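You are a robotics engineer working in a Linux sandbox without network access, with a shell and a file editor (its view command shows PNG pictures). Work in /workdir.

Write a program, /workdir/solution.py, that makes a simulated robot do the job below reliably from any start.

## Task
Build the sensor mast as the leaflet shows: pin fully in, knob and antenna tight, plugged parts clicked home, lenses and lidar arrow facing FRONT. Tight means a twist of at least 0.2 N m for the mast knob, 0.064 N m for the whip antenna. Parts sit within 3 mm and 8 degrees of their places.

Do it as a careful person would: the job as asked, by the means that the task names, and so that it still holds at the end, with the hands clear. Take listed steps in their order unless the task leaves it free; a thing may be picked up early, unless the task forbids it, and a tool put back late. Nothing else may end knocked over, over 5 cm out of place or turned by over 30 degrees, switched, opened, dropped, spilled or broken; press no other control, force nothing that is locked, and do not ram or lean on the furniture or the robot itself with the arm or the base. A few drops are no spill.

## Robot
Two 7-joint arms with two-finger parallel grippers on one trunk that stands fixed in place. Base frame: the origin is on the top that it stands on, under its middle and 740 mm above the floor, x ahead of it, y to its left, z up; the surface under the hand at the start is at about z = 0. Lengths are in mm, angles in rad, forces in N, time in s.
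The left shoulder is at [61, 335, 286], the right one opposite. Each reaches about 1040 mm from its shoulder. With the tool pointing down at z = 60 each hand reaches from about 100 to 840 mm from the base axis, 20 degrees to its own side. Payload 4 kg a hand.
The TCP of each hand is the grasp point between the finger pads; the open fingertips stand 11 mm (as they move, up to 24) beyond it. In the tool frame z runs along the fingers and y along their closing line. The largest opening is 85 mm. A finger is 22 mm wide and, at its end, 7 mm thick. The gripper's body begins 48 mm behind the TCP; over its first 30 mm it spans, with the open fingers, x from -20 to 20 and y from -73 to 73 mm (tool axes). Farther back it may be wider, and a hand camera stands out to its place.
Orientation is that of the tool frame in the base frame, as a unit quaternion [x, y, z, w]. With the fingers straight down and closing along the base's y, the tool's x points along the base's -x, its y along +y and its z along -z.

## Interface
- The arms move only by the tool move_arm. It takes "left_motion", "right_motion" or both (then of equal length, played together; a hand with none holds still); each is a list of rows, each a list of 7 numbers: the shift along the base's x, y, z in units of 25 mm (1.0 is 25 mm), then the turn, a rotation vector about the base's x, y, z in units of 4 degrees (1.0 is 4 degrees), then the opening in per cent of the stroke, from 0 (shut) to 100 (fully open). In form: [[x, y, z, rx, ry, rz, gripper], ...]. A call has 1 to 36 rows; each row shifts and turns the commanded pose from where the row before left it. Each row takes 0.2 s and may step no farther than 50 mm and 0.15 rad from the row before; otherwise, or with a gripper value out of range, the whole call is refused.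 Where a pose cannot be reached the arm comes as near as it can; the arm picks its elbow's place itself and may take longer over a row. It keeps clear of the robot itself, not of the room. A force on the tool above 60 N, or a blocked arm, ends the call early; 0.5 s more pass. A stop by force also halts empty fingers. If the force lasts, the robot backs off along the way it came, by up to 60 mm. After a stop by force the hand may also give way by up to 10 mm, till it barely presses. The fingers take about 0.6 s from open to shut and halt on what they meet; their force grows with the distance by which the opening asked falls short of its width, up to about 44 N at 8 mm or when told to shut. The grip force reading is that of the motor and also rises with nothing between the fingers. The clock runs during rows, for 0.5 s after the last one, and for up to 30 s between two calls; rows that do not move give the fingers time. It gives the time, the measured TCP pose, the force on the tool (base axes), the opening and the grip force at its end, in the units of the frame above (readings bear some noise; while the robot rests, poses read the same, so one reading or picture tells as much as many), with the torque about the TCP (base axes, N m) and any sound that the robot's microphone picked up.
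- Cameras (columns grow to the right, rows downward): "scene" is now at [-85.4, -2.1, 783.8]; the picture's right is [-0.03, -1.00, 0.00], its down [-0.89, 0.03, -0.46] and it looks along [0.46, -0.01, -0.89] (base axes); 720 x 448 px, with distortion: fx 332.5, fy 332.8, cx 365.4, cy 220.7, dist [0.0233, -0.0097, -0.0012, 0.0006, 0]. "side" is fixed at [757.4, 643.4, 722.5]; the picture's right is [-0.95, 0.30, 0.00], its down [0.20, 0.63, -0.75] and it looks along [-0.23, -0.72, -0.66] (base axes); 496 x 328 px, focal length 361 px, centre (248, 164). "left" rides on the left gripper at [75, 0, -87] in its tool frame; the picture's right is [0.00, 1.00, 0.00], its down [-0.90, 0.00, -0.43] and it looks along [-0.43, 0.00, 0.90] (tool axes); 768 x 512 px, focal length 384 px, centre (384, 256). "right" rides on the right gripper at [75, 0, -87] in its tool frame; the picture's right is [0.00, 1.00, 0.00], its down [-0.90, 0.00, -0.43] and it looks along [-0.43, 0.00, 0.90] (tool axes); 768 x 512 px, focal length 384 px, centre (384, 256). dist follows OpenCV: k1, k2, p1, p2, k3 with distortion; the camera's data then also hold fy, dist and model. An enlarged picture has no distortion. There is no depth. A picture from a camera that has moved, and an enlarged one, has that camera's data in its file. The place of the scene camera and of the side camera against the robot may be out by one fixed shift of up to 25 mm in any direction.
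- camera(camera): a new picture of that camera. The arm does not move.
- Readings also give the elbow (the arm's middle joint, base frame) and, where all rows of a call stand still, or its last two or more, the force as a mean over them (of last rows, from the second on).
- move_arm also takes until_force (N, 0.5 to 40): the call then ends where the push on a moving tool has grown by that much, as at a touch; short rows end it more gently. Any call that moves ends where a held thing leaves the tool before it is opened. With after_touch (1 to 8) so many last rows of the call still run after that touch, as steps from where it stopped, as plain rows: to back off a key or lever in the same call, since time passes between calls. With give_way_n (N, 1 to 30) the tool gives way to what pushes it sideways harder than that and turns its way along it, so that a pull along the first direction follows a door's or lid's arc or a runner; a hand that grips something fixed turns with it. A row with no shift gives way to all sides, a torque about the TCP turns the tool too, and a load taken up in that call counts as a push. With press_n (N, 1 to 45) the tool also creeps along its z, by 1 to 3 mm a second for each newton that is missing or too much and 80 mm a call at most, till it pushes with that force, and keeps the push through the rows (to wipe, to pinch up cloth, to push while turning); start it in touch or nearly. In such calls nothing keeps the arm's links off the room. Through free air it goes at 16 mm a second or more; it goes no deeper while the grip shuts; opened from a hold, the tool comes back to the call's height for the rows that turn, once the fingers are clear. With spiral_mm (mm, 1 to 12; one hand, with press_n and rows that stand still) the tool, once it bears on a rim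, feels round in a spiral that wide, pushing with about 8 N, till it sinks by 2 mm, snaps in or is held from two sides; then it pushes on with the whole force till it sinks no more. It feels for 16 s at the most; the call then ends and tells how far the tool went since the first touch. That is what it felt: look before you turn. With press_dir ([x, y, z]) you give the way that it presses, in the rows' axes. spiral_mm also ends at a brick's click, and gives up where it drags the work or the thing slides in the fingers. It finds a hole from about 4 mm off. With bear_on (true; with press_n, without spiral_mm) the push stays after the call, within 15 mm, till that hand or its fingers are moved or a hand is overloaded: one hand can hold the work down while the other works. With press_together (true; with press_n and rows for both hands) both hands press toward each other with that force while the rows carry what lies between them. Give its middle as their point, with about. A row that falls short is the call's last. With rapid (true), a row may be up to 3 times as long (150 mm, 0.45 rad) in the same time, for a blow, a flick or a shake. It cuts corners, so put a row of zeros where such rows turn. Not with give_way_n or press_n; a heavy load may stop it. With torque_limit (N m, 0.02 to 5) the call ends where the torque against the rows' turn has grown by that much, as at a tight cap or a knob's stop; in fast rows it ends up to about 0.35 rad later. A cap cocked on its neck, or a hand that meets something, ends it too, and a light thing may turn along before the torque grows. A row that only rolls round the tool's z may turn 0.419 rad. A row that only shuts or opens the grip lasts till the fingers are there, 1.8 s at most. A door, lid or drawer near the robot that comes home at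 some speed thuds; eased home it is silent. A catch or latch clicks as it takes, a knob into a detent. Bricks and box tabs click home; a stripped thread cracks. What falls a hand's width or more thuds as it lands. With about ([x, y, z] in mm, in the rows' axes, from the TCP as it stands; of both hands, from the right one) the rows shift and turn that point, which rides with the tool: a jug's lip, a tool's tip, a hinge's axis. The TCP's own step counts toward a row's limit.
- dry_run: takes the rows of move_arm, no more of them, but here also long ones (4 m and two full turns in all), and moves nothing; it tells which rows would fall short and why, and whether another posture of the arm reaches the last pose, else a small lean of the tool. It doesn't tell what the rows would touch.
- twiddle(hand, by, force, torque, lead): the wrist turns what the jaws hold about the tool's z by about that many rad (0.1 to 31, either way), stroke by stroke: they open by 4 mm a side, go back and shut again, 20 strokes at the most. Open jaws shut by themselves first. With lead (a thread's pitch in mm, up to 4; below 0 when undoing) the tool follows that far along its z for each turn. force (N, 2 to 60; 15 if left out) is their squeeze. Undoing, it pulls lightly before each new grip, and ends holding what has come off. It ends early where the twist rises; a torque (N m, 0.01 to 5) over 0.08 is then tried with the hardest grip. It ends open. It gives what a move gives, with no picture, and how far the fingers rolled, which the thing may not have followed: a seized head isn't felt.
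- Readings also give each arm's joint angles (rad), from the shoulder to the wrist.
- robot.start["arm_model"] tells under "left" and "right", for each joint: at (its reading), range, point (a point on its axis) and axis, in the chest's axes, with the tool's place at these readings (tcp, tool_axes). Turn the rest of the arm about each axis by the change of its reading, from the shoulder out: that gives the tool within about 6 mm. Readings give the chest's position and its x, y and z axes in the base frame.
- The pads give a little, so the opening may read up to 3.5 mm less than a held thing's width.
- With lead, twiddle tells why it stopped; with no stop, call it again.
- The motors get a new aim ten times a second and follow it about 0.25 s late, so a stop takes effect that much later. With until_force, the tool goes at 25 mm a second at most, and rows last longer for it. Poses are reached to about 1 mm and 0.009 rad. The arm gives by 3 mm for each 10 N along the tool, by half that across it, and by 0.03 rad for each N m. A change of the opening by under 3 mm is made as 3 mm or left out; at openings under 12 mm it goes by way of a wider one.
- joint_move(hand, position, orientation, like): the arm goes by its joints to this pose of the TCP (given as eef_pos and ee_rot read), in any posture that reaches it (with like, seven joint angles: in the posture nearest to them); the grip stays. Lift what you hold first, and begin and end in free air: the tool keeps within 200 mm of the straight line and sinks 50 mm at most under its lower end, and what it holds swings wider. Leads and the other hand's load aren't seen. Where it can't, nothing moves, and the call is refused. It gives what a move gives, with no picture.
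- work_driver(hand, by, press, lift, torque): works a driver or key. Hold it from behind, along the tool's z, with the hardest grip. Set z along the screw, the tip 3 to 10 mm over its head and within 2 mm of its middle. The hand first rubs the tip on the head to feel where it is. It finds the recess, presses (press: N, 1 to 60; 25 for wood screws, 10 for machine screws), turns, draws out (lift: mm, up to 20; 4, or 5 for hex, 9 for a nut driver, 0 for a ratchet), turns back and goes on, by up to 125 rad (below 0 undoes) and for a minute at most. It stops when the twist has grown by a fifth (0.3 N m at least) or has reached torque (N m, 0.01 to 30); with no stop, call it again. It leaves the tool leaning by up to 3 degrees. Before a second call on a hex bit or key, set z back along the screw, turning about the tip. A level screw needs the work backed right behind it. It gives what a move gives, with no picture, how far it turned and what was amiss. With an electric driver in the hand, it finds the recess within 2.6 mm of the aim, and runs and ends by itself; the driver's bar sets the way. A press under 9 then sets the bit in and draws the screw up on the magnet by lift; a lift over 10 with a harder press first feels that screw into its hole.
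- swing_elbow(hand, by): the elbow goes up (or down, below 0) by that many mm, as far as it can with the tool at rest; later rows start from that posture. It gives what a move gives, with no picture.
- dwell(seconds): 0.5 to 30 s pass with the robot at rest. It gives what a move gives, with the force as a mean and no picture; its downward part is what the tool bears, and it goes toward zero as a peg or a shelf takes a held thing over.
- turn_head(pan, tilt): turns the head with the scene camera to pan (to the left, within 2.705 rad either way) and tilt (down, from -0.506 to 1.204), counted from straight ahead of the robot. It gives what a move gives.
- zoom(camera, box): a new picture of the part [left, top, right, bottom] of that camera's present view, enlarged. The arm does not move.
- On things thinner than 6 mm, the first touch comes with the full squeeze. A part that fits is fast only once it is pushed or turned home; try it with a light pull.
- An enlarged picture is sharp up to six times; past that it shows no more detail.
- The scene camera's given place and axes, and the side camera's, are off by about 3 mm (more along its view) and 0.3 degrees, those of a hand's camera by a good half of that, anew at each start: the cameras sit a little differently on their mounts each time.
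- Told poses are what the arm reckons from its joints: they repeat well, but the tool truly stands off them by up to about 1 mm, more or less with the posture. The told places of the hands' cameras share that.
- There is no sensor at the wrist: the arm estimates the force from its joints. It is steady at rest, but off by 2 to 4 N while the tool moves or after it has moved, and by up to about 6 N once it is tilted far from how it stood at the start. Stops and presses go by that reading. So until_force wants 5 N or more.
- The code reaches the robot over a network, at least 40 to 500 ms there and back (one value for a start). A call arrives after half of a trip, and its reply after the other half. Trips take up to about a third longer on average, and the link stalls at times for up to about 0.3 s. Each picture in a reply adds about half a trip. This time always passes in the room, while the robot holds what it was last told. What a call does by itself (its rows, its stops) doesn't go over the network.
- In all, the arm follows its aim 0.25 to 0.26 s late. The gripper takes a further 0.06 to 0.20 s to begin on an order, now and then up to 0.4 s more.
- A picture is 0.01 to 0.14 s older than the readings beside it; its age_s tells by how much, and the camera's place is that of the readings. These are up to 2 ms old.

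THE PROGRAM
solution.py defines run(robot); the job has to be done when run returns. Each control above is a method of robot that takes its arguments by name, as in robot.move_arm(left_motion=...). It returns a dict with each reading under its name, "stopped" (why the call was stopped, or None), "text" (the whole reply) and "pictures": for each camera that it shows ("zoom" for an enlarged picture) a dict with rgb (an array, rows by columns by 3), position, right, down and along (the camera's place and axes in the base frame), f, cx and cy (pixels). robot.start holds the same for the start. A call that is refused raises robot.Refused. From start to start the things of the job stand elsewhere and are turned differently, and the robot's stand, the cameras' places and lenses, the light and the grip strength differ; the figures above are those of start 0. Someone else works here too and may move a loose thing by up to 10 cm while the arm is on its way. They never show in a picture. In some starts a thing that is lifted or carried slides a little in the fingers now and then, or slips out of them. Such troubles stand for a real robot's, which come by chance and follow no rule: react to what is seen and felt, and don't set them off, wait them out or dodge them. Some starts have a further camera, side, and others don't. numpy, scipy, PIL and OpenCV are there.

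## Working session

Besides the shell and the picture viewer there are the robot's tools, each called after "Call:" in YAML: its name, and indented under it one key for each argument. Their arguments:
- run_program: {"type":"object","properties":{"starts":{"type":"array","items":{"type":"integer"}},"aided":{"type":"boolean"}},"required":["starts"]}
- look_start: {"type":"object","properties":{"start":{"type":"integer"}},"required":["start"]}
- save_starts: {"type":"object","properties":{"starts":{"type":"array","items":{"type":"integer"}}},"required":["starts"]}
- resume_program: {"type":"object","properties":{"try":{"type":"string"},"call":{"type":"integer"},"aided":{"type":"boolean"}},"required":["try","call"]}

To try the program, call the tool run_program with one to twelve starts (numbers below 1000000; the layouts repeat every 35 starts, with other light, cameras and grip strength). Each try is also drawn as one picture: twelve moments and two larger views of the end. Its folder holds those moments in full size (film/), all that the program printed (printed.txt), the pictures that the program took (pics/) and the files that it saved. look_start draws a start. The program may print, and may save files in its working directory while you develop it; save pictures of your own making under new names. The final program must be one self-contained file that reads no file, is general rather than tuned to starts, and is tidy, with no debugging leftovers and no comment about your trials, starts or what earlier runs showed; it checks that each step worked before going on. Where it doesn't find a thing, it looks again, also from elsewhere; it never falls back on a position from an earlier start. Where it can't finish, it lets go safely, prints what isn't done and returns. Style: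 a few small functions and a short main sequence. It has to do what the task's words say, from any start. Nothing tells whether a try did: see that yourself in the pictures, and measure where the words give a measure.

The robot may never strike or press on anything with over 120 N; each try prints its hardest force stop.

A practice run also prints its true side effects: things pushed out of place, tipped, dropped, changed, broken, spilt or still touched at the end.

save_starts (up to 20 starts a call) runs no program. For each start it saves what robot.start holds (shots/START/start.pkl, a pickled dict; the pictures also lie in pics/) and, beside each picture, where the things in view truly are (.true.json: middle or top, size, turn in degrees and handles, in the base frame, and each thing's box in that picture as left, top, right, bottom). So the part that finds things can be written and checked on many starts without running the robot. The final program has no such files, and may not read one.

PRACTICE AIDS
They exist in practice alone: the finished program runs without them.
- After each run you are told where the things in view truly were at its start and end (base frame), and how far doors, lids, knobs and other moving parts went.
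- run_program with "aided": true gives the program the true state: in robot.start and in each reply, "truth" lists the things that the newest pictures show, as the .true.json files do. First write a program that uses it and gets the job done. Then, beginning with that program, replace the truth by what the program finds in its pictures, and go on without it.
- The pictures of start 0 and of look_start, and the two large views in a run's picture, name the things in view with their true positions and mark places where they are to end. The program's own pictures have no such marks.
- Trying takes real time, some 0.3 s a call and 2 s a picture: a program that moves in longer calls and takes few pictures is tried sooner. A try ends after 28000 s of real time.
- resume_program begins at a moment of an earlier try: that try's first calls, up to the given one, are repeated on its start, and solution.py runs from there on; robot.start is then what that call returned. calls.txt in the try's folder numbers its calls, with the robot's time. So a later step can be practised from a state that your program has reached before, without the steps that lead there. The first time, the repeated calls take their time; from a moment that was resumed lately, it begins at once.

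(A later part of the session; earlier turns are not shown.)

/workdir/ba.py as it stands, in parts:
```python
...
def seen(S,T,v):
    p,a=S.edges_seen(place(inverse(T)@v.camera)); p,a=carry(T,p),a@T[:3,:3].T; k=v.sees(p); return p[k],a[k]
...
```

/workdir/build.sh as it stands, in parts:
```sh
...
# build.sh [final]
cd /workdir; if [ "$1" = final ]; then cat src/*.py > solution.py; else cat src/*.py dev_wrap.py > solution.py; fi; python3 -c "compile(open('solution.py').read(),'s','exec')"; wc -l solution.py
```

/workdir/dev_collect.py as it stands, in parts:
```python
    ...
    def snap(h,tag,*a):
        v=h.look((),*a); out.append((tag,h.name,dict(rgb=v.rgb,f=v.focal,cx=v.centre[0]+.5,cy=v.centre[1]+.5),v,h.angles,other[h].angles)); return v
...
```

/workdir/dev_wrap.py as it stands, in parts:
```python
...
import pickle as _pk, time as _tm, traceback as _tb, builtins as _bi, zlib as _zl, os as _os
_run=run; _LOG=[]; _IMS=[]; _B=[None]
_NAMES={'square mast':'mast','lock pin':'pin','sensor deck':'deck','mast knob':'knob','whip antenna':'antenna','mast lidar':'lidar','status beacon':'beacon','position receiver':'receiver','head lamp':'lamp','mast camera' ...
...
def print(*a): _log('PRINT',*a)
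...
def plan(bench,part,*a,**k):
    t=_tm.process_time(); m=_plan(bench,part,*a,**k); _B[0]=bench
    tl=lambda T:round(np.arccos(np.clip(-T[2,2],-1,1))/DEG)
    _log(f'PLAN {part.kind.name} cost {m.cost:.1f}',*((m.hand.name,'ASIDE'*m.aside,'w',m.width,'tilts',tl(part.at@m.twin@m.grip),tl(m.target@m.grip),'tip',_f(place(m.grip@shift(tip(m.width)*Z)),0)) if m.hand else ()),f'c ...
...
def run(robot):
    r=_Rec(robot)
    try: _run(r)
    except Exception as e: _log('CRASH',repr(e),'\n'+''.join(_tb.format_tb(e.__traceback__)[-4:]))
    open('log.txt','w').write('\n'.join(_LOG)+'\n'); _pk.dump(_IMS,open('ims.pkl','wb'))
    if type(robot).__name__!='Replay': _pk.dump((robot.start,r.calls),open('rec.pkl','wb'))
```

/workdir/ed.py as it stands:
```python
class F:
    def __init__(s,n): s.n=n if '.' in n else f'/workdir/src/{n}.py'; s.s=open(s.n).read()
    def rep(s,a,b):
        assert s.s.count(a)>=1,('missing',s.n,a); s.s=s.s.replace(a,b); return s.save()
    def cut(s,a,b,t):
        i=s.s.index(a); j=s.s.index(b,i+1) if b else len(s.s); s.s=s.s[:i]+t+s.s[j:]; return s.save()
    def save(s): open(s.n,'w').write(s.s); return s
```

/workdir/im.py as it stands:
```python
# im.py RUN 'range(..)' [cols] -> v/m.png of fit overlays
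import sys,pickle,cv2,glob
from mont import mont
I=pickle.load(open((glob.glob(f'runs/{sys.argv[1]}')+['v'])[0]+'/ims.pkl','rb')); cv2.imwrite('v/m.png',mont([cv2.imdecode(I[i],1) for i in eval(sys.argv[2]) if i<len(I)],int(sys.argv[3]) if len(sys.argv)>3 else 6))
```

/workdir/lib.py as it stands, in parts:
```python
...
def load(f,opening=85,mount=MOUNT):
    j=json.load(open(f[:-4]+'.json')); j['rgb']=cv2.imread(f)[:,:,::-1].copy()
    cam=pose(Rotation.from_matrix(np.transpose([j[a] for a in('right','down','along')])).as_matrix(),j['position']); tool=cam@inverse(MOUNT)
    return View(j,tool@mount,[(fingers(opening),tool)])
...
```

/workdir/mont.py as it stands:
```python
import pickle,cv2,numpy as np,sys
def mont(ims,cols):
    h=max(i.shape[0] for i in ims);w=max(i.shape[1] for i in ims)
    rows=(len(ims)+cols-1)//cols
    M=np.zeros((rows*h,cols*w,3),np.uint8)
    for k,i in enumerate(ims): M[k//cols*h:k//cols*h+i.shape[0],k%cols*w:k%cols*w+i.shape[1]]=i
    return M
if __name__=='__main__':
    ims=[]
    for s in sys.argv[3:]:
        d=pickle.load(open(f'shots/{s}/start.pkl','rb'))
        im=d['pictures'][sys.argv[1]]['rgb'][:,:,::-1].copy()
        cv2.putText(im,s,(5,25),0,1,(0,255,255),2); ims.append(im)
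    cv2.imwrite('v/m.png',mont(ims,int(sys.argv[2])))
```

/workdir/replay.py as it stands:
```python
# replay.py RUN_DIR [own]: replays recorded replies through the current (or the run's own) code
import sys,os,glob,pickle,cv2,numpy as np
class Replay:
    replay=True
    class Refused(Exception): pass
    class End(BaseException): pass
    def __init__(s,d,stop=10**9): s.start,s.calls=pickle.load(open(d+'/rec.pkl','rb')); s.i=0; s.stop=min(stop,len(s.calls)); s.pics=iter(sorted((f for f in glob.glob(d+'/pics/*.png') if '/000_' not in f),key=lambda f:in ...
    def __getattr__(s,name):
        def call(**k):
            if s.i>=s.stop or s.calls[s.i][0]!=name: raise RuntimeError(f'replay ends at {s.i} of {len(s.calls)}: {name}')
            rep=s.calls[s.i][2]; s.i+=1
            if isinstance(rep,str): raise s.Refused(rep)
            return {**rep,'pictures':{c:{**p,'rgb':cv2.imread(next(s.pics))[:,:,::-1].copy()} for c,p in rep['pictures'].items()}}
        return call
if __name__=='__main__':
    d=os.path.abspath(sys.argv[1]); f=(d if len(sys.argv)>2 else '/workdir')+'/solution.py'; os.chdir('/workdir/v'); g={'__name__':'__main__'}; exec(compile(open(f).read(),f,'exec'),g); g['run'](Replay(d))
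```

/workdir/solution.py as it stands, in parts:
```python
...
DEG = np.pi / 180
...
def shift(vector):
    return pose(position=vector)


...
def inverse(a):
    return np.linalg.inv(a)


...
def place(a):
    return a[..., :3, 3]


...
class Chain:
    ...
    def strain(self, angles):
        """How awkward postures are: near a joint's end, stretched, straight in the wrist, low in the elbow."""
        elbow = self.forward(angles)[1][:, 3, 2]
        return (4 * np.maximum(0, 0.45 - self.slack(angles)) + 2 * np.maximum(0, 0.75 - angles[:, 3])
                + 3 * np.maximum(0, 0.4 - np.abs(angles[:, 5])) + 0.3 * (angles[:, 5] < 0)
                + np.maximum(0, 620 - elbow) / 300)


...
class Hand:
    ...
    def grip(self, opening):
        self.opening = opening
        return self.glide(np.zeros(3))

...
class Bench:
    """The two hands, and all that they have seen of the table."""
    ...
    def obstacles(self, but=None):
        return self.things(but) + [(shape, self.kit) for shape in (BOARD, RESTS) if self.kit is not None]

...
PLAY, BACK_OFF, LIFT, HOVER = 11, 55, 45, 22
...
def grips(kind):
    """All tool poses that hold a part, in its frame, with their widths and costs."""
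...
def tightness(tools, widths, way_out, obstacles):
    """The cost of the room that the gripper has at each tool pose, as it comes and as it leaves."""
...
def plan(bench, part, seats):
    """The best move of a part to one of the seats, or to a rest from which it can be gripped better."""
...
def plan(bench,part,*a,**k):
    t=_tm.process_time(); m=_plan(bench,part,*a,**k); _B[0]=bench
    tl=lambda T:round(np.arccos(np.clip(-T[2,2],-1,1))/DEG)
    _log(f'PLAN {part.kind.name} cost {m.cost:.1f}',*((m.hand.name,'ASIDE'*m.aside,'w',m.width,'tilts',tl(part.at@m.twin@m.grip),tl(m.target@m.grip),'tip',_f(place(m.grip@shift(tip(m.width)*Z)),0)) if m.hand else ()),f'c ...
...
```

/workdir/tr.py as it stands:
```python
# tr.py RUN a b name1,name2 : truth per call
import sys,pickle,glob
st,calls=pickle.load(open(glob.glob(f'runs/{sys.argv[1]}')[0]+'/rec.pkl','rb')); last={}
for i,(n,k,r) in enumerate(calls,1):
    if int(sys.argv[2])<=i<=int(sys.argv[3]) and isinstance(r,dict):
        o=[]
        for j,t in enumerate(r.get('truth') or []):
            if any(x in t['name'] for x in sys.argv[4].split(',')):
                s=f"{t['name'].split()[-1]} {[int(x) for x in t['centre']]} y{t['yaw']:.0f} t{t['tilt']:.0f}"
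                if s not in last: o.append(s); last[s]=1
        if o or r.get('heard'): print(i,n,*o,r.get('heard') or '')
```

```bash
cd /workdir && for s in 0 5; do echo "== $s"; grep -B1 -E "twidd" runs/012_start$s/log.txt | grep -v PRINT | cut -c1-330; done; python3 - <<'E'
import pickle
st,calls=pickle.load(open('/workdir/runs/012_start5/rec.pkl','rb'))
n=0
for i,(nm,k,r) in enumerate(calls,1):
    if nm=='twiddle' and r['stopped']:
        print(i,[l for l in r['text'].split('\n') if not l.startswith(('left','right','chest','truth','head'))][:8], r['right_ft_torque'])
for s in (0,1,2,20,5):
    st,calls=pickle.load(open(f'/workdir/runs/012_start{s}/rec.pkl','rb'))
    print(s,[(i,nm[:5],k.get('press_n'),r.get('heard')) for i,(nm,k,r) in enumerate(calls,1) if isinstance(r,dict) and r.get('heard')])
    print('  ',[(r['fingers rolled'],r['strokes'],(r['stopped'] or '')[:70]) for i,(nm,k,r) in enumerate(calls,1) if nm=='twiddle'])
E
```

```text
== 0
  #112 t284 r twidd  {'by': 30, 'torque': 0.26, 'lead': 1.25} p [493.6 -99.1 165.6] F [-0 -1 0] w 44.4  {'M': [-0.23, -1.11, 0.31], 'fingers rolled': 17.453, 'strokes': 6}
  #113 t356 r twidd  {'by': 30, 'torque': 0.26, 'lead': 1.25} p [493.7 -100.1 165.1] F [-1 -2 1] w 43.9  {'M': [-0.83, -1.55, 0.83], 'fingers rolled': 15.708, 'strokes': 6}
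  #114 t394 r twidd  {'by': 30, 'torque': 0.26, 'lead': 1.25} p [493.4 -98.8 164.6] F [0 -1 1] w 44.4 the twist at the wrist rose to the torque asked for {'M': [0.03, -0.84, 1.03], 'fingers rolled': 4.712, 'strokes': 4}
--
  #137 t507 l twidd  {'by': 30, 'torque': 0.1, 'lead': 1} p [440.6 -12.7 153.5] F [2 0 1] w 25.2  {'M': [1.66, 0.48, 1.0], 'fingers rolled': 16.755, 'strokes': 6}
  #138 t531 l twidd  {'by': 30, 'torque': 0.1, 'lead': 1} p [441.5 -11.1 152.8] F [1 -1 1] w 25.2 the twist at the wrist rose to the torque asked for {'M': [0.85, -1.11, 0.9], 'fingers rolled': 1.676, 'strokes': 3}
== 5
  #131 t316 r twidd  {'by': 30, 'torque': 0.26, 'lead': 1.25} p [490.5 -3.3 159.5] F [-0 1 -0] w 44.4  {'M': [-0.12, 0.36, -0.36], 'fingers rolled': 15.882, 'strokes': 6}
  #132 t387 r twidd  {'by': 30, 'torque': 0.26, 'lead': 1.25} p [490.4 -2.6 157.9] F [1 1 0] w 44.4  {'M': [0.92, 0.49, -0.1], 'fingers rolled': 15.708, 'strokes': 6}
  #133 t427 r twidd  {'by': 30, 'torque': 0.26, 'lead': 1.25} p [490.5 -2.3 157.5] F [0 1 -1] w 44.4 the twist at the wrist rose to the torque asked for {'M': [0.77, 0.7, -0.66], 'fingers rolled': 5.62, 'strokes': 4}
--
  #154 t520 r twidd  {'by': 30, 'torque': 0.1, 'lead': 1} p [391.1 19.8 157.0] F [0 -1 0] w 25.2  {'M': [0.63, -1.04, 0.19], 'fingers rolled': 15.882, 'strokes': 6}
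  #155 t545 r twidd  {'by': 30, 'torque': 0.1, 'lead': 1} p [391.0 20.7 156.9] F [1 0 0] w 25.2 the twist at the wrist rose to the torque asked for {'M': [0.83, -0.01, 0.1], 'fingers rolled': 2.513, 'strokes': 3}
133 ['time: 426.9', 'fingers rolled: 5.62', 'strokes: 4', 'stopped: the twist at the wrist rose to the torque asked for'] [-0.11, 0.13, -0.19]
155 ['time: 545.3', 'fingers rolled: 2.513', 'strokes: 3', 'stopped: the twist at the wrist rose to the torque asked for'] [-0.12, 0.14, -0.04]
0 []
   [(17.453, 6, ''), (15.708, 6, ''), (4.712, 4, 'the twist at the wrist rose to the torque asked for'), (16.755, 6, ''), (1.676, 3, 'the twist at the wrist rose to the torque asked for')]
1 [(155, 'joint', None, 'thud'), (257, 'move_', 25, 'snap')]
   [(14.661, 6, ''), (12.566, 5, ''), (10.559, 6, 'the twist at the wrist rose to the torque asked for'), (16.93, 6, ''), (1.745, 3, 'the twist at the wrist rose to the torque asked for')]
2 [(221, 'move_', 18, 'snap'), (255, 'move_', 25, 'snap'), (283, 'move_', 18, 'snap'), (349, 'move_', 12, 'snap')]
   [(14.835, 6, ''), (15.708, 6, ''), (7.418, 5, 'the twist at the wrist rose to the torque asked for'), (16.232, 6, ''), (2.496, 3, 'the twist at the wrist rose to the torque asked for')]
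20 [(193, 'move_', 32, 'snap'), (222, 'move_', 32, 'snap'), (252, 'move_', 12, 'snap')]
   [(14.486, 6, ''), (15.533, 6, ''), (7.854, 5, 'the twist at the wrist rose to the torque asked for'), (15.01, 6, ''), (3.368, 4, 'the twist at the wrist rose to the torque asked for')]
5 [(229, 'move_', 12, 'snap'), (262, 'move_', 18, 'snap'), (309, 'move_', 12, 'snap'), (361, 'move_', 25, 'snap')]
   [(15.882, 6, ''), (15.708, 6, ''), (5.62, 4, 'the twist at the wrist rose to the torque asked for'), (15.882, 6, ''), (2.513, 3, 'the twist at the wrist rose to the torque asked for')]
```

```bash
cd /workdir && grep -A30 "PLAN deck" runs/012_start13/log.txt | grep -v TRUTH| cut -c1-200
```

```text
PLAN deck cost 1.2 right  w 32 tilts 10 10 tip [-0 -1 2] cpu 1.4
  #71 t152 r joint   p [575.4 -288.2 201.6] F [1 0 0] w 26.9  
  #73 t155 r joint   p [568.6 -170.2 220.7] F [1 -0 -1] w 26.9  
   fit28 measure_foot foot m0.83 n1091 d [-0.1 0.5 -1.3] [0.0 -0.0 -0.1] mid [595.4 -199.7 36.9] tilt [0]
  #75 t157 r move_ [0.0 0.0 0.0]  p [568.5 -170.6 220.5] F [1 -0 -1] w 42.8  {'M': [0.87, -0.4, -1.26]}
  #76 t160 r joint   p [520.1 -432.4 112.2] F [1 0 0] w 42.8  
   fit30 pick deck m0.86 n392 d [-0.1 0.4 -0.3] [-0.1 0.0 -0.0] mid [517.2 -438.3 29.9] tilt [0]
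  #78 t162 r move_ [2.9 -1.3 -20.0]  p [522.4 -433.2 93.5] F [-0 0 -0] w 42.8  
  #79 t165 r move_ [5.3 -3.1 -34.5] {'until_force': 14} p [528.7 -436.3 59.2] F [1 -0 1] w 42.8  
  #80 t166 r move_ [0.0 0.0 0.0]  p [528.7 -436.0 59.6] F [-0 0 1] w 32.0  {'M': [1.0, 1.57, 1.07]}
  #81 t169 r move_ [0.0 0.0 45.0]  p [529.1 -436.7 102.6] F [-0 -1 -3] w 32.0  
  #82 t171 r joint   p [561.0 -317.2 202.2] F [2 -1 -3] w 32.0  
  #83 t173 r joint   p [592.3 -198.1 202.0] F [1 -1 -2] w 32.0  
   fit31 sight_load deck m0.77 n408 d [0.3 -0.2 0.0] [-0.0 0.0 -1.3] mid [581.4 -199.7 172.3] tilt [0]
  #85 t175 r move_ [-0.3 0.5 -16.8]  p [591.8 -197.7 184.6] F [-0 -0 -1] w 32.0  
  #86 t178 r move_ [0.0 -0.1 -46.5] {'until_force': 9} p [592.1 -197.2 163.5] F [0 1 -1] w 31.6 stopped in row 11 (right hand): touch 
  #87 t185 r move_ [0.0 0.0 0.0] {'press_n': 12, 'press_dir': '[0.0 -0.0 -1.0]', 'spiral_mm': 4} p [587.5 -189.9 152.6] F [0 -0 -1] w 31.6 stopped in row 7 (right hand): it sank and bears again, or is
  #88 t187 r move_ [4.7 -7.9 -13.8] {'until_force': 9} p [588.1 -189.6 154.7] F [-0 -0 -0] w 31.6 stopped in row 3 (right hand): touch 
  #89 t194 r move_ [0.0 0.0 0.0] {'press_n': 12, 'press_dir': '[0.0 -0.0 -1.0]', 'spiral_mm': 4} p [578.2 -178.1 134.2] F [1 0 0] w 31.6 stopped in row 7 (right hand): it sank and bears again, or is h
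```

```bash
cd /workdir && python3 tr.py 012_start13 60 94 "mast foot,square,deck,antenna,lidar,board" | cut -c1-260; python3 - <<'E'
import pickle
st,calls=pickle.load(open('/workdir/runs/012_start13/rec.pkl','rb'))
for i in (81,82,83,85,86,87): print(i,calls[i-1][2]['stopped'],calls[i-1][2].get('heard'))
E
python3 im.py 012_start13 'range(28,34)'
```

```text
60 camera mast [595, -200, 81] y90 t0 deck [517, -438, 30] y90 t0 lidar [527, -44, 38] y175 t0 antenna [605, 90, 47] y90 t0 foot [595, -200, 36] y90 t0 board [600, -200, 15] y90 t0 
80 move_arm mast [593, -238, 81] y92 t0 deck [517, -438, 30] y89 t0 lidar [570, -121, 35] y-8 t90 antenna [587, 51, 20] y152 t90 foot [594, -238, 36] y92 t0 board [601, -203, 15] y90 t0 
81 move_arm deck [518, -438, 73] y89 t0 lidar [587, -125, 35] y-11 t91 
82 joint_move deck [550, -319, 173] y89 t0 
83 joint_move deck [581, -200, 173] y89 t0 
85 move_arm deck [581, -200, 155] y90 t0 
86 move_arm mast [594, -238, 81] y92 t1 deck [585, -201, 130] y85 t25 
87 move_arm mast [594, -239, 82] y92 t2 deck [581, -199, 120] y82 t31 
88 move_arm mast [595, -238, 81] y92 t2 deck [581, -197, 122] y83 t30 
89 move_arm mast [594, -239, 81] y92 t2 deck [573, -190, 102] y77 t40 lidar [615, -130, 35] y-11 t91 
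90 move_arm mast [595, -239, 82] y92 t2 deck [573, -190, 104] y78 t37 
91 move_arm mast [595, -239, 81] y92 t2 deck [573, -190, 103] y78 t39 
92 move_arm mast [594, -238, 81] y92 t0 deck [528, -191, 41] y70 t25 lidar [622, -132, 35] y-11 t91 
81 None None
82 None None
83 None None
85 None None
86 stopped in row 11 (right hand): the force on the tool changed by as much as was asked; the commanded pose now lies on the row's line, as far along as the tool got None
87 stopped in row 7 (right hand): it sank and bears again, or is held from two sides; the commanded pose is now the measured one None
```

View /workdir/runs/012_start13/film.png

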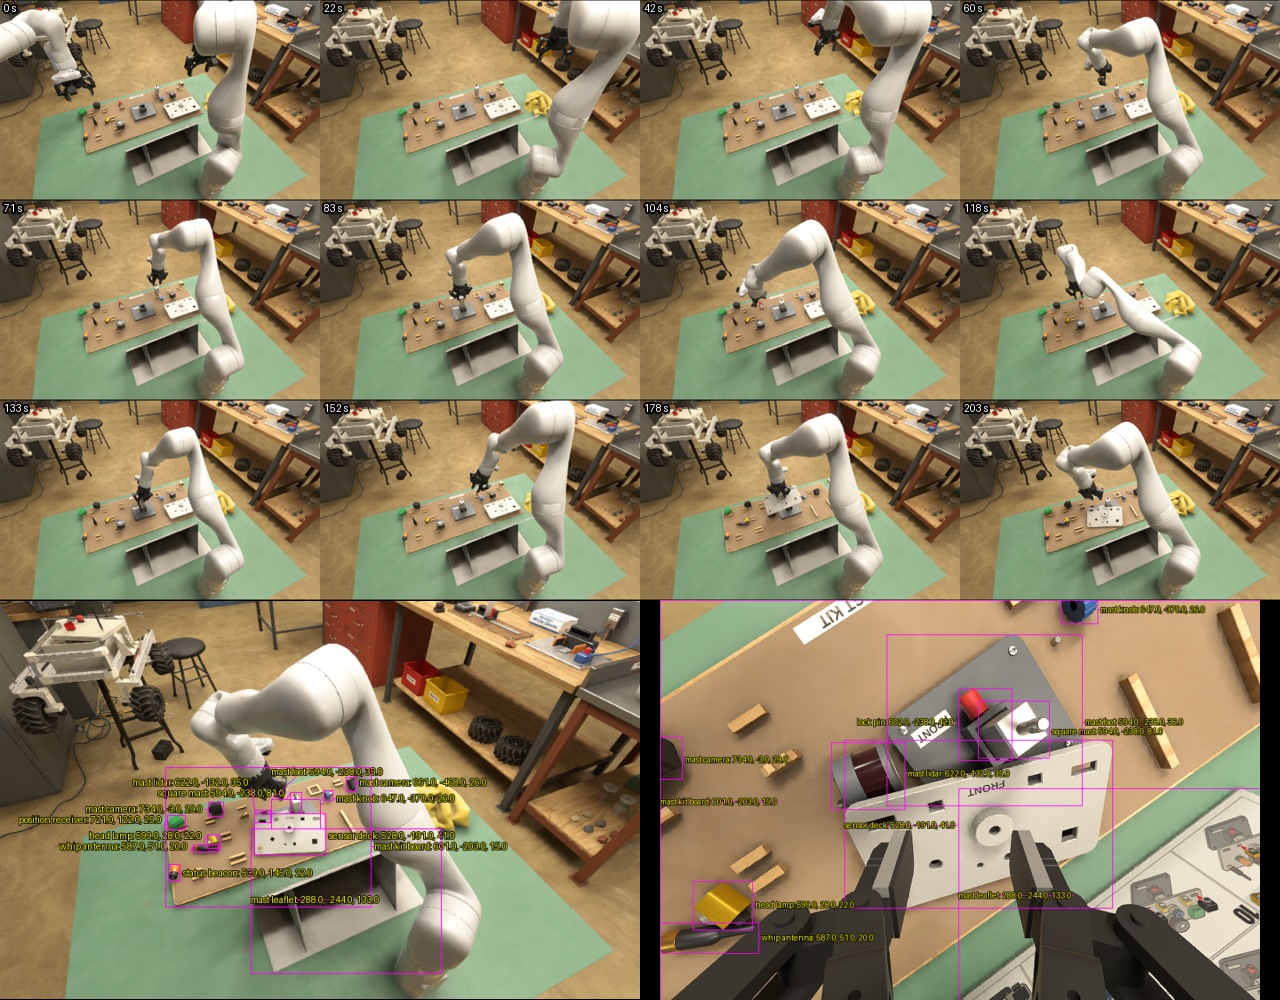

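```bash
cd /workdir
grep -A26 "PLAN camera cost 5.9" runs/012_start5/log.txt | tail -19 | grep -v PRINT | sed "s/'press_dir': '[^']*'//; s/\[0.0 0.0 0.0\]//" | cut -c1-150; python3 tr.py 012_start5 380 400 "mast foot,deck,camera" | cut -c1-200;  grep -E "#(21[89]|22[0-5]) " runs/012_start20/log.txt | sed "s/'press_dir': '[^']*'//; s/\[0.0 0.0 0.0\]//" | cut -c1-150; python3 tr.py 012_start20 217 226 "mast foot,deck,receiver"; ls v/ | head -50
```

```text
  #381 t1007 l move_ [0.0 0.0 45.0]  p [736.7 -144.6 101.1] F [0 1 1] w 36.0  
  #382 t1013 l joint   p [589.9 -40.3 220.6] F [3 0 -0] w 36.0  
  #383 t1018 l joint   p [443.6 64.5 220.8] F [3 1 -1] w 36.0  
  #384 t1020 l joint   p [444.0 63.8 179.7] F [1 -1 -0] w 36.0  
   fit125 sight_load camera m0.72 n171 d [0.4 0.3 -0.0] [-0.3 0.2 0.0] mid [457.3 77.0 154.9] tilt [1]
   fit126 sight_host deck m0.66 n117 d [-0.7 -1.3 0.4] [0.0 -0.0 -0.6] mid [481.7 -14.6 110.1] tilt [2]
  #387 t1022 l move_ [-0.4 -1.1 -15.8]  p [443.1 62.9 164.5] F [1 -0 0] w 36.0  
  #388 t1023 l move_ [0.3 0.2 -14.0] {'until_force': 9} p [443.8 64.5 152.9] F [0 4 7] w 36.0  
  #389 t1026 l move_  {'press_n': 12, } p [444.1 65.5 152.2] F [-1 5 11] w 36.0  {'M': [-0.81, 4.58, 10.59]}
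  #390 t1028 l move_  {'press_n': 18, } p [443.8 66.0 151.4] F [-4 7 18] w 36.0  {'M': [-3.41, 6.67, 17.16]}
  #391 t1031 l move_  {'press_n': 25, } p [444.0 66.3 150.9] F [-7 8 24] w 36.0  {'M': [-6.19, 8.19, 23.82]}
  #392 t1033 l move_  {'press_n': 32, } p [443.5 66.4 150.3] F [-8 9 32] w 36.0  {'M': [-8.2, 9.14, 30.85]}
  #393 t1036 l move_  {'press_n': 38, } p [443.3 66.7 149.8] F [-10 10 38] w 36.0  {'M': [-9.62, 10.1, 37.03]}
380 move_arm deck [481, -14, 111] y135 t1 camera [739, -164, 32] y14 t0 camera [322, 249, 32] y84 t0 foot [492, -3, 36] y135 t0 
381 move_arm camera [740, -163, 76] y14 t0 
382 joint_move camera [594, -40, 190] y92 t27 
383 joint_move camera [456, 78, 196] y135 t2 
384 joint_move camera [457, 77, 155] y135 t2 
386 camera camera [457, 77, 156] y135 t2 
387 move_arm camera [456, 76, 140] y135 t2 
388 move_arm deck [481, -13, 111] y135 t1 camera [457, 78, 129] y135 t2 
389 move_arm deck [481, -12, 111] y134 t1 camera [457, 79, 128] y135 t2 
390 move_arm deck [481, -12, 111] y135 t1 camera [457, 79, 127] y135 t2 
391 move_arm camera [457, 80, 127] y136 t3 
392 move_arm deck [481, -12, 111] y135 t2 camera [457, 80, 126] y136 t3 
393 move_arm deck [481, -11, 111] y135 t2 
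394 move_arm deck [482, -11, 111] y135 t2 camera [457, 81, 125] y136 t3 foot [492, -4, 36] y135 t0 
395 move_arm deck [483, -14, 111] y135 t1 camera [459, 77, 130] y134 t1 
396 move_arm deck [482, -14, 111] y135 t1 camera [457, 77, 129] y135 t1 
  #218 t662 l move_ [0.3 -0.1 -14.0] {'until_force': 9} p [501.3 -221.2 141.0] F [0 -1 3] w 42.0  
  #219 t664 l move_  {'press_n': 12, } p [501.1 -222.6 139.1] F [-1 0 11] w 42.0  {'M': [-1.09, -0.22, 9.37]}
  #220 t666 l move_  {'press_n': 18, } p [501.3 -223.0 138.7] F [-3 2 17] w 42.0  {'M': [-2.74, 2.03, 16.5]}
  #221 t669 l move_  {'press_n': 25, } p [501.5 -223.6 138.2] F [-5 5 24] w 42.0  {'M': [-4.53, 4.34, 23.25]}
  #222 t672 l move_  {'press_n': 32, } p [501.4 -224.0 136.5] F [-8 7 31] w 42.0  {'M': [-7.1, 6.05, 29.91], 'heard': 'snap'}
  #223 t674 l move_  {'press_n': 38, } p [501.1 -225.8 135.7] F [-10 8 38] w 42.0  {'M': [-9.51, 8.37, 36.06]}
  #224 t676 l move_  {'press_n': 45, } p [501.6 -227.6 133.8] F [-11 8 45] w 42.0  {'M': [-10.52, 7.74, 42.38]}
  #225 t679 l move_   p [501.7 -223.4 136.0] F [3 -2 -0] w 52.8  {'M': [2.68, -1.37, -0.32]}
217 move_arm deck [530, -150, 111] y90 t1 receiver [501, -224, 131] y0 t1 foot [546, -151, 36] y90 t0 
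218 move_arm deck [530, -151, 111] y90 t1 receiver [502, -225, 120] y0 t1 
219 move_arm deck [530, -152, 111] y90 t2 receiver [502, -226, 117] y0 t2 
220 move_arm deck [530, -153, 111] y90 t3 receiver [502, -227, 117] y0 t2 
222 move_arm receiver [502, -228, 115] y0 t3 snap
223 move_arm deck [530, -155, 112] y90 t4 receiver [502, -230, 115] y0 t4 foot [546, -151, 37] y90 t1 
224 move_arm deck [530, -157, 113] y90 t5 receiver [502, -231, 115] y0 t5 foot [546, -152, 38] y90 t2 
225 move_arm receiver [502, -224, 119] y0 t1 
S.pkl
c_antenna.png
c_beacon.png
c_camera.png
c_deck.png
c_knob.png
c_lamp.png
c_lidar.png
c_mast.png
c_pin.png
c_receiver.png
close.pkl
d_antenna.png
d_camera.png
d_deck.png
d_mast.png
d_pin.png
good.pkl
m.png
m1.png
p0.txt
p1.txt
```

```bash
cd /workdir && cat t7.py t5.py; python3 - <<'E'
from ed import F
F('dev_wrap.py').rep("t=_tm.process_time(); m=_plan","_ST.append((bench.kit,bench.leaflet,[(p.at,p.fitted) for p in bench.parts],bench.parts.index(part),a,{x:y for x,y in bench.hands[0].readings.items() if x not in('pictures','text','truth')}))\n    t=_tm.process_time(); m=_plan").rep("_B=[None]","_B=[None]; _ST=[]").rep("_pk.dump(_IMS,open('ims.pkl','wb'))","_pk.dump(_IMS,open('ims.pkl','wb')); _pk.dump(_ST,open('plans.pkl','wb'))")
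F('replay.py').rep("os.chdir('/workdir/v');","os.makedirs(d+'/re',exist_ok=True); os.chdir(d+'/re');")
F('im.py').rep("+['v'])[0]",")[0]")
E
./build.sh; cp solution.py v/sol012.py; ls -ld runs/012_start2; (OMP_NUM_THREADS=1 python3 replay.py runs/012_start2 & OMP_NUM_THREADS=1 python3 replay.py runs/012_start20; wait); tail -n 3 runs/012_start2{,0}/re/log.txt | cut -c1-150; ls runs/012_start2/re
```

```text
# cost breakdown: t7.py start name
from t5 import *
import lib
tl=lambda T:round(np.arccos(np.clip(-T[2,2],-1,1))/DEG)
def why(b,p,m,out):
    if m.hand is None: return print('  none')
    g,w,c=grips(p.kind); i=np.argmin(np.abs(g-m.grip).sum((1,2))); A,B=p.at@m.twin@m.grip,m.target@m.grip; ob=b.obstacles(p); W=np.array([m.width])
    print(f'  {m.hand.name} {m.cost:.1f} bite {c[i]} tilt {tl(A)}/{tl(B)} tight {tightness(A[None],W,LIFT*Z,ob)[0]:.1f}/{tightness(B[None],W,out,ob)[0]:.1f} strain',m.hand.chain.strain(np.array([m.approach,m.arrival])),m.approach,m.arrival)
for a in sys.argv[1:]:
    s,name=a.split(':'); b=bench_of(int(s)); print(a)
    for n,host,seat in STEPS:
        if n==name: break
        p=b.loose(n)[0]; p.at=b.host(host)[1]@seat; p.fitted=True
    seats=b.host(host)[1]@np.array([x for o,_,x in STEPS if o==name]); bm=best_move
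    for p in b.loose(name):
        def spy(*a): m=bm(*a); why(b,p,m,seats[0,:3,2]*(p.kind.depth+HOVER) if len(a)==3 else LIFT*Z); return m
        lib.best_move=spy; print(' ',p.middle); plan(b,p,seats)
# offline planner smoke test with truth poses
from lib import *
class R: pass
def bench_of(s):
    r=R(); r.start=pickle.load(open(f'shots/{s}/start.pkl','rb')); b=Bench(r); T=truth_of(s); get=lambda n:[t for t in T if t['name']==n][0]
    b.kit=over(*get('mast foot')['centre'][:2])@turn(Z,get('mast foot')['yaw']); b.fixed+=[(LEAFLET,over(*get('mast leaflet')['centre'][:2])@turn(Z,get('mast leaflet')['yaw'])),(FOOT,b.kit)]; b.ground=[(BOARD,b.kit),(RESTS,b.kit)]
    rng=np.random.default_rng(s)
    for t in T:
        if t['name'] in NAMES:
            p=[p for p in b.loose(NAMES[t['name']]) if p.at is None][0]; L=p.kind.shape.lies; e=abs(np.degrees(np.arccos(np.clip(L[:,2,2],-1,1)))-t['tilt'])+abs(place(L@shift(p.kind.shape.middle))[:,2]-t['centre'][2]+t['foot_top_z'][0])+rng.random(len(L))*.5
            Rm=turn(X,90) if p.kind.name=='pin' else np.eye(4) if t['tilt']<8 else turn(Z,rng.random()*360)@pose(L[np.argmin(e)][:3,:3])
            p.at=shift(t['centre'])@turn(Z,t['yaw'])@Rm@shift(-p.kind.shape.middle)
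    return b
if __name__=='__main__':
  for s in eval(sys.argv[1]):
    b=bench_of(s); steps=list(STEPS); out=[]; t0=time.time(); n=0
    tl=lambda T:round(np.arccos(np.clip(-T[2,2],-1,1))/DEG)
    while steps:
        name,host,_=steps[0]; seats=b.host(host)[1]@np.array([x for o,_,x in steps if o==name]); p=b.loose(name)[0]
        if p.at is None: out.append(name+'?'); p.at=seats[0]; p.fitted=True; steps.pop(0); continue
        m=plan(b,p,seats); n+=1
        if m.hand is None or n>3: out.append(f'{name} FAIL'); m.target=seats[0]; m.aside=False
        else: out.append(f'{name[:4]}{"*"*m.aside} {m.hand.name[0]}{m.cost:.1f} {tl(p.at@m.twin@m.grip)}/{tl(m.target@m.grip)}')
        p.at=m.target
        if not m.aside: p.fitted=True; n=0; steps.pop(np.argmin(length(place(seats)-place(p.at))))
    print(s,', '.join(out),f'{time.time()-t0:.0f}s',flush=True)
1492 solution.py
drwxr-xr-x 4 agent agent 4096 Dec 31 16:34 runs/012_start2
==> runs/012_start2/re/log.txt <==
  File "/workdir/solution.py", line 1413, in install
    raise Trouble("no grip leads to its seat")


==> runs/012_start20/re/log.txt <==
  File "/workdir/solution.py", line 1413, in install
    raise Trouble("no grip leads to its seat")

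ims.pkl
log.txt
plans.pkl
```

```bash
cd /workdir && cat > exp_base.py <<'E'
import numpy as np
from scipy.spatial.transform import Rotation as R
def show(r,h,names,tag=''):
    o=[f"{t['name'].split()[-1]}{[int(x) for x in t['centre']]}y{t['yaw']:.0f}t{t['tilt']:.0f}" for t in r.get('truth') or [] if any(n in t['name'] for n in names) and (t['centre'][2]>100 or 'foot' in t['name'])]
    print(tag,'t%.0f'%r['time'],np.round(r[h+'_eef_pos'],1),np.round(r.get(h+'_mean force',r[h+'_ft_force']),1),np.round(r[h+'_ft_torque'],2),np.round(R.from_quat(r[h+'_ee_rot']).as_matrix()[:2,2],3),r.get('heard') or '',(r['stopped'] or '')[:70],*o); return r
E
cat exp_base.py > solution.py; cat >> solution.py <<'E'
def run(robot):
    h='left'; N=['camera','deck']; show(robot.start,h,N)
    for f in (8,12,18,25,32,38):
        try: r=show(robot.move_arm(left_motion=[[0]*7]*10,press_n=f,press_dir=[0,0,-1],give_way_n=2),h,N,f)
        except robot.Refused as e: print(e); return
        if r.get('heard'): break
    show(robot.move_arm(left_motion=[[0]*6+[55]]),h,N,'open')
E
cat > t7.py <<'E'
# cost breakdown of recorded plans: t7.py RUN index...
from lib import *
import lib,replay
tl=lambda T:round(np.arccos(np.clip(-T[2,2],-1,1))/DEG)
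def state(d,i):
    d=glob.glob('runs/'+d)[0]; S=pickle.load(open((glob.glob(d+'/plans.pkl')+[d+'/re/plans.pkl'])[0],'rb'))
    b=Bench(replay.Replay(d)); b.kit,b.leaflet,P,k,a,rd=S[i]; b.hands[0].readings.update(rd)
    for p,(at,f) in zip(b.parts,P): p.at,p.fitted=at,f
    return b,b.parts[k],a
def why(b,p,m,out):
    if m.hand is None: return print('  none')
    g,w,c=grips(p.kind); i=np.argmin(np.abs(g-m.grip).sum((1,2))); A,B=p.at@m.twin@m.grip,m.target@m.grip; ob=b.obstacles(p); W=np.array([m.width])
    print(f'  {m.hand.name} {m.cost:.1f} w{m.width} bite {c[i]} tilt {tl(A)}/{tl(B)} tight {tightness(A[None],W,LIFT*Z,ob)[0]:.1f}/{tightness(B[None],W,out,ob)[0]:.1f} strain',m.hand.chain.strain(np.array([m.approach,m.arrival])),'toolz in part',m.grip[:3,2])
if __name__=='__main__':
  for i in sys.argv[2:]:
    b,p,a=state(sys.argv[1],int(i)); seats=a[0]; bm=best_move; print(p.kind.name,place(inverse(b.kit)@shift(p.middle)),'up in part',p.at[2,:3])
    def spy(part,s,e,*a):
        m=bm(part,s,e,*a); why(b,p,m,seats[0,:3,2]*(p.kind.depth+HOVER) if not a else LIFT*Z)
        if not a:
          for nm,st in(('start',s),('end',e)):
            for h in b.hands:
                c=st.costs[h].min(0); o=[j for j in np.argsort(c) if np.isfinite(c[j])]; seen=set(); t=[]
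                for j in o:
                    k=(st.widths[j],*np.round(st.grips[j][:3,2],1))
                    if k not in seen: seen.add(k); t.append(f'w{k[0]}({k[1]:.1f},{k[2]:.1f},{k[3]:.1f}){c[j]:.1f}'.replace('0.','.').replace('-.0','0').replace('.0,','0,'))
                print('    ',nm,h.name,len(t),*t[:7])
        return m
    lib.best_move=spy; plan(b,p,*a)
E
OMP_NUM_THREADS=1 python3 t7.py 012_start2 -4 -1;  OMP_NUM_THREADS=1 python3 t7.py 012_start20 -1
```

```text
camera [140.37 -22.73  31.86] up in part [-0.  0.  1.]
  none
     start right 0
     start left 5 w36(0,.5,-.9).8 w36(0,.6,-.8).8 w36(0,.8,-.6)1.2 w36(0,.9,-.5)1.4 w36(0,.9,-.3)3.2
     end right 3 w36(0,-.6,-.8)2.6 w36(0,-.5,-.9)2.7 w36(0,-.8,-.6)3.6
     end left 3 w36(0,-.5,-.9)2.7 w36(0,-.6,-.8)2.7 w36(0,-.8,-.6)3.2
  left 7.0 w36 bite 0.15 tilt 40/40 tight 0.3/0.0 strain [0.1 0. ] toolz in part [ 0.    0.64 -0.77]
camera [280.11  28.78  30.61] up in part [ 0. -1. -0.]
  none
     start right 14 w36(0,10,-.2).3 w42(.2,10,.0).4 w36(0,10,.0).4 w42(0,10,.0).4 w36(0,.9,-.3).4 w42(.3,.9,.0).5 w42(-.2,10,.0).5
     start left 15 w42(.3,.9,.0).4 w42(.5,.9,.0).7 w42(.2,10,.0)1.0 w36(0,.8,.6)1.0 w36(0,.9,.5)1.2 w36(0,.6,.8)1.3 w36(0,.9,.3)1.4
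     end right 3 w36(0,-.6,-.8)2.6 w36(0,-.5,-.9)2.7 w36(0,-.8,-.6)3.6
     end left 3 w36(0,-.5,-.9)2.7 w36(0,-.6,-.8)2.7 w36(0,-.8,-.6)3.2
  left 8.4 w36 bite 0.15 tilt 40/50 tight 0.1/0.0 strain [0.6  0.18] toolz in part [ 0.    0.77 -0.64]
lamp [275.94  -3.36  27.18] up in part [ 0.85  0.49 -0.19]
  none
     start right 9 w36(-.9,-.3,.0).5 w36(-10,-.2,.0).6 w36(-.9,-.5,.0).6 w36(-.8,-.6,.0).9 w36(-10,0,.0)1.0 w25(-.9,0,.3)2.0 w25(-10,0,.2)2.1
     start left 14 w36(-.9,-.5,.0).3 w36(-.8,-.6,.0).3 w36(-.9,-.3,.0).3 w36(-.6,-.8,.0).4 w36(-10,-.2,.0).5 w36(-.5,-.9,.0).6 w36(-.3,-.9,.0).9
     end right 17 w22(0,0,-1.0).1 w25(0,0,-1.0).1 w25(.2,0,-1.0).1 w22(0,-.2,-1.0).1 w25(-.2,0,-1.0).1 w22(0,.2,-1.0).2 w25(.3,0,-.9).2
     end left 6 w25(-.3,0,-.9).7 w22(0,-.3,-.9)1.0 w25(-.2,0,-1.0)1.1 w22(0,-.2,-1.0)1.1 w25(-.5,0,-.9)1.6 w22(0,-.5,-.9)2.6
  left 6.7 w36 bite 0.15 tilt 14/20 tight 0.0/0.3 strain [0.01 0.06] toolz in part [-0.94 -0.34  0.  ]
```

Call:
resume_program:
  try: "012_start5"
  call: 388
  aided: true

```text
start 5: the program ran to its end; ended at 1042 s after 7 calls; force stops 0; side effects: mast camera1 is still touched; mast lamp1 is still touched; picture: runs/013_start5/film.png
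truly, at the start (base frame, mm): square mast middle [658.0, -28.0, 66.0], turned 135.0 degrees; lock pin middle [474.0, 149.0, 28.0], turned 135.0 degrees; sensor deck middle [605.0, -227.0, 30.0], turned 135.0 degrees; mast lidar middle [284.0, 63.0, 38.0], turned 65.0 degrees; mast knob middle [590.0, -77.0, 23.0], turned -84.0 degrees; whip antenna middle [293.0, 209.0, 47.0], turned 135.0 degrees; mast camera middle [738.0, -163.0, 32.0], turned 14.0 degrees; mast camera middle [321.0, 249.0, 32.0], turned 84.0 degrees; head lamp middle [849.0, -215.0, 11.0], turned -13.0 degrees; head lamp middle [435.0, 219.0, 22.0], turned -33.0 degrees; position receiver middle [131.0, 168.0, 14.0], turned -21.0 degrees; status beacon middle [352.0, 200.0, 22.0], turned -126.0 degrees; mast leaflet middle [321.0, -246.0, 133.0], turned 133.0 degrees; mast foot middle [491.0, -4.0, 36.0], turned 135.0 degrees; mast kit board middle [495.0, 0.0, 15.0], turned 135.0 degrees
truly, at the end (base frame, mm): square mast middle [493.0, -4.0, 81.0], turned 136.0 degrees; lock pin middle [500.0, 4.0, 42.0], turned 135.0 degrees; sensor deck middle [483.0, -14.0, 111.0], turned 135.0 degrees; mast lidar middle [459.0, -37.0, 131.0], turned 135.0 degrees; mast knob middle [493.0, -4.0, 138.0], turned -138.0 degrees; whip antenna middle [392.0, 20.0, 153.0], turned 138.0 degrees; mast camera middle [458.0, 78.0, 128.0], turned 135.0 degrees; mast camera middle [322.0, 249.0, 32.0], turned 84.0 degrees; head lamp middle [486.0, 47.0, 125.0], turned 135.0 degrees; head lamp middle [543.0, -9.0, 124.0], turned 135.0 degrees; position receiver middle [516.0, -86.0, 119.0], turned -45.0 degrees; status beacon middle [435.0, 11.0, 131.0], turned 53.0 degrees; mast foot middle [492.0, -3.0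, 36.0], turned 135.0 degrees; mast kit board middle [496.0, 0.0, 15.0], turned 135.0 degrees; mast leaflet middle [321.0, -246.0, 133.0], turned 133.0 degrees
 t1023 [443.8  64.6 153. ] [0.4 3.5 6.6] [0.06 0.13 0.11] [0.375 0.371]   deck[481, -13, 111]y135t1 camera[457, 78, 129]y135t2
8 t1026 [442.9  65.6 151.4] [0.5 2.6 6.8] [-0.04  0.06  0.25] [0.382 0.375]   deck[481, -12, 111]y135t1 camera[456, 79, 128]y135t3
12 t1029 [442.2  66.1 150.8] [ 0.5  1.6 10.8] [-0.09  0.14  0.28] [0.385 0.373]   deck[481, -12, 111]y135t2 camera[456, 80, 127]y135t3
18 t1032 [442.2  66.6 150.1] [ 0.1  1.3 16.7] [-0.11  0.01  0.25] [0.392 0.37 ]   deck[481, -11, 111]y135t2 camera[456, 80, 126]y135t3
25 t1034 [441.5  66.9 149.2] [-0.2  1.5 23.4] [ 0.   -0.04  0.17] [0.403 0.371]   deck[481, -11, 111]y135t2 camera[455, 80, 125]y135t4
32 t1037 [441.2  67.2 148.8] [ 0.1  1.8 30.9] [-0.04 -0.1   0.17] [0.405 0.371]   deck[481, -11, 111]y135t3 camera[455, 81, 125]y135t4
38 t1040 [441.7  68.2 146.8] [ 0.7  2.  36.3] [ 0.04 -0.29  0.4 ] [0.418 0.373] snap  deck[481, -11, 111]y135t3 camera[456, 81, 124]y135t3
open t1042 [441.5  68.4 148.4] [-0.3  0.1  1.8] [ 0.24  0.03 -0.01] [0.411 0.386]   deck[483, -14, 111]y135t0 camera[458, 78, 128]y135t0
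```

```bash
cd /workdir; cat exp_base.py > solution.py; cat >> solution.py <<'E'
def go(robot,h,r,p,g,rot=np.zeros(3),n=8,**k):
    d=np.r_[(np.array(p)-r[h+'_eef_pos'])/25,np.degrees(rot)/4]/n
    return robot.move_arm(**{h+'_motion':[d.tolist()+[g]]*n},**k)
def run(robot):
    h='left'; N=['camera','deck']; r=robot.move_arm(left_motion=[[0]*6+[50]])
    z=R.from_quat(r[h+'_ee_rot']).as_matrix()[:,2]
    r=show(go(robot,h,r,r[h+'_eef_pos']-60*z,50),h,N,'off')
    r=go(robot,h,r,[453.5,73.5,195],0,R.align_vectors([[0,0,-1]],[z])[0].as_rotvec())
    r=show(go(robot,h,r,[453.5,73.5,170],0,until_force=6),h,N,'touch')
    for f in (8,12,16,20,25,32,38,45):
        r=show(robot.move_arm(left_motion=[[0]*7]*10,press_n=f,press_dir=[0,0,-1],give_way_n=2),h,N,f)
        if r.get('heard'): break
    r=show(go(robot,h,r,[453.5,73.5,260],50),h,N,'up')
    # antenna: how much twist does it bear
    r=go(robot,h,r,[392,20,260],50); r=go(robot,h,r,[392,20,157],50,until_force=10)
    for t in (0.1,0.15,0.2,0.3,0.45,0.7):
        r=show(robot.twiddle(hand=h,by=3,torque=t,lead=1),h,['antenna','foot'],t); print(r['fingers rolled'])
        if r.get('heard'): break
    r=go(robot,h,r,[392,20,260],50); r=go(robot,h,r,[492.5,-4.5,260],50)
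    y=R.from_quat(r[h+'_ee_rot']).as_matrix()[:,1]; a=(np.radians(135)-np.arctan2(y[1],y[0])+np.pi/2)%np.pi-np.pi/2
    r=go(robot,h,r,[492.5,-4.5,200],45,np.array([0,0,a]),n=14); r=go(robot,h,r,[492.5,-4.5,162],45,until_force=10); robot.move_arm(left_motion=[[0]*7])
    for t in (0.2,0.1,0.1,0.1,0.15,0.2):
        r=show(robot.move_arm(left_motion=[[0,0,0,0,0,-.15,0]]*12,torque_limit=t),h,['knob','foot','deck'],t)
E
```

```text
(no output)
```

Call:
resume_program:
  try: "012_start5"
  call: 388
  aided: true

```text
start 5: the program ran to its end; ended at 1153 s after 30 calls; force stops 0; side effects: mast knob is still touched; picture: runs/014_start5/film.png
truly, at the start (base frame, mm): square mast middle [658.0, -28.0, 66.0], turned 135.0 degrees; lock pin middle [474.0, 149.0, 28.0], turned 135.0 degrees; sensor deck middle [605.0, -227.0, 30.0], turned 135.0 degrees; mast lidar middle [284.0, 63.0, 38.0], turned 65.0 degrees; mast knob middle [590.0, -77.0, 23.0], turned -84.0 degrees; whip antenna middle [293.0, 209.0, 47.0], turned 135.0 degrees; mast camera middle [738.0, -163.0, 32.0], turned 14.0 degrees; mast camera middle [321.0, 249.0, 32.0], turned 84.0 degrees; head lamp middle [849.0, -215.0, 11.0], turned -13.0 degrees; head lamp middle [435.0, 219.0, 22.0], turned -33.0 degrees; position receiver middle [131.0, 168.0, 14.0], turned -21.0 degrees; status beacon middle [352.0, 200.0, 22.0], turned -126.0 degrees; mast leaflet middle [321.0, -246.0, 133.0], turned 133.0 degrees; mast foot middle [491.0, -4.0, 36.0], turned 135.0 degrees; mast kit board middle [495.0, 0.0, 15.0], turned 135.0 degrees
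truly, at the end (base frame, mm): lock pin middle [500.0, 4.0, 42.0], turned 134.0 degrees; sensor deck middle [482.0, -13.0, 111.0], turned 134.0 degrees; mast lidar middle [458.0, -36.0, 131.0], turned 134.0 degrees; mast knob middle [492.0, -3.0, 138.0], turned -142.0 degrees; whip antenna middle [392.0, 23.0, 153.0], turned 134.0 degrees; mast camera middle [460.0, 79.0, 127.0], turned 133.0 degrees; mast camera middle [322.0, 249.0, 32.0], turned 84.0 degrees; head lamp middle [487.0, 47.0, 124.0], turned 134.0 degrees; head lamp middle [542.0, -11.0, 124.0], turned 134.0 degrees; position receiver middle [513.0, -86.0, 119.0], turned -47.0 degrees; status beacon middle [435.0, 14.0, 130.0], turned 51.0 degrees; mast foot middle [492.0, -3.0, 36.0], turned 135.0 degrees; mast kit board middle [496.0, 0.0, 15.0], turned 135.0 degrees; mast leaflet middle [321.0, -246.0, 133.0], turned 133.0 degrees
-0.006 -0.002]   deck[482, -14, 111]y135t0 camera[458, 78, 127]y134t0
0.1 t1069 [392.   21.  156.9] [0.7 0.5 0. ] [-0.21  0.04  0.22] [-0.009 -0.005]  the twist at the wrist rose to the torque asked for antenna[390, 19, 152]y137t1 foot[492, -3, 36]y135t0
0.035
0.15 t1080 [392.5  20.9 157.3] [ 0.4 -0.  -0.3] [-0.02  0.13  0.08] [-0.012 -0.008]  the twist at the wrist rose to the torque asked for antenna[390, 19, 152]y136t1 foot[492, -3, 36]y135t0
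0.035
0.2 t1091 [392.2  21.  157.7] [ 0.3 -0.4  0.2] [-0.01  0.01  0.04] [-0.019 -0.013]  the twist at the wrist rose to the torque asked for antenna[390, 19, 152]y137t1 foot[492, -3, 36]y135t0
0.035
0.3 t1103 [392.2  21.4 158. ] [ 1.3  0.  -0.1] [0.05 0.16 0.02] [-0.03  -0.004]  the twist at the wrist rose to the torque asked for antenna[390, 20, 152]y138t1 foot[492, -3, 36]y135t0
0.035
0.45 t1113 [389.5  21.2 160.5] [1.2 0.8 0.4] [-0.25  0.39 -0.13] [-0.023 -0.007]   antenna[392, 24, 153]y133t0 foot[492, -3, 36]y135t0
3.002
0.7 t1132 [391.7  24.8 160.2] [ 0.6  0.6 -0. ] [-0.08  0.18  0.02] [-0.025 -0.   ]   antenna[392, 24, 153]y133t0 foot[492, -3, 36]y135t0
3.002
0.2 t1146 [492.   -4.  161.8] [-1.1  0.4  0.3] [-0.19 -0.17  0.17] [-0.008 -0.023]  stopped in row 5 (left hand): the torque grew by the amount asked; the deck[482, -13, 111]y133t0 knob[492, -4, 138]y-141t0 foot[492, -3, 36]y135t0
0.1 t1148 [491.9  -3.9 161.7] [-0.5  0.6 -0.3] [-0.16 -0.07  0.07] [-0.006 -0.024]  stopped in row 3 (left hand): the torque grew by the amount asked; the deck[482, -13, 111]y133t0 knob[492, -3, 138]y-141t0 foot[492, -3, 36]y135t0
0.1 t1149 [491.8  -3.7 161.7] [0.2 0.8 0. ] [-0.16  0.03  0.09] [-0.005 -0.026]  stopped in row 3 (left hand): the torque grew by the amount asked; the deck[482, -13, 111]y133t0 knob[492, -3, 138]y-142t0 foot[492, -3, 36]y135t0
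0.1 t1150 [491.8  -3.7 161.7] [0.3 0.5 0.2] [-0.12  0.12  0.04] [-0.005 -0.026]  stopped in row 3 (left hand): the torque grew by the amount asked; the deck[482, -13, 111]y133t0 knob[492, -3, 138]y-142t0 foot[492, -3, 36]y135t0
0.15 t1151 [491.8  -3.7 161.7] [0.4 0.7 0.2] [-0.14  0.11  0.15] [-0.005 -0.026]  stopped in row 3 (left hand): the torque grew by the amount asked; the deck[482, -13, 111]y133t0 knob[492, -3, 138]y-142t0 foot[492, -3, 36]y135t0
0.2 t1152 [491.8  -3.6 161.7] [0.6 0.8 0.4] [-0.23  0.18  0.11] [-0.006 -0.024]  stopped in row 3 (left hand): the torque grew by the amount asked; the deck[482, -13, 111]y133t0 knob[492, -3, 138]y-142t0 foot[492, -3, 36]y135t0
```

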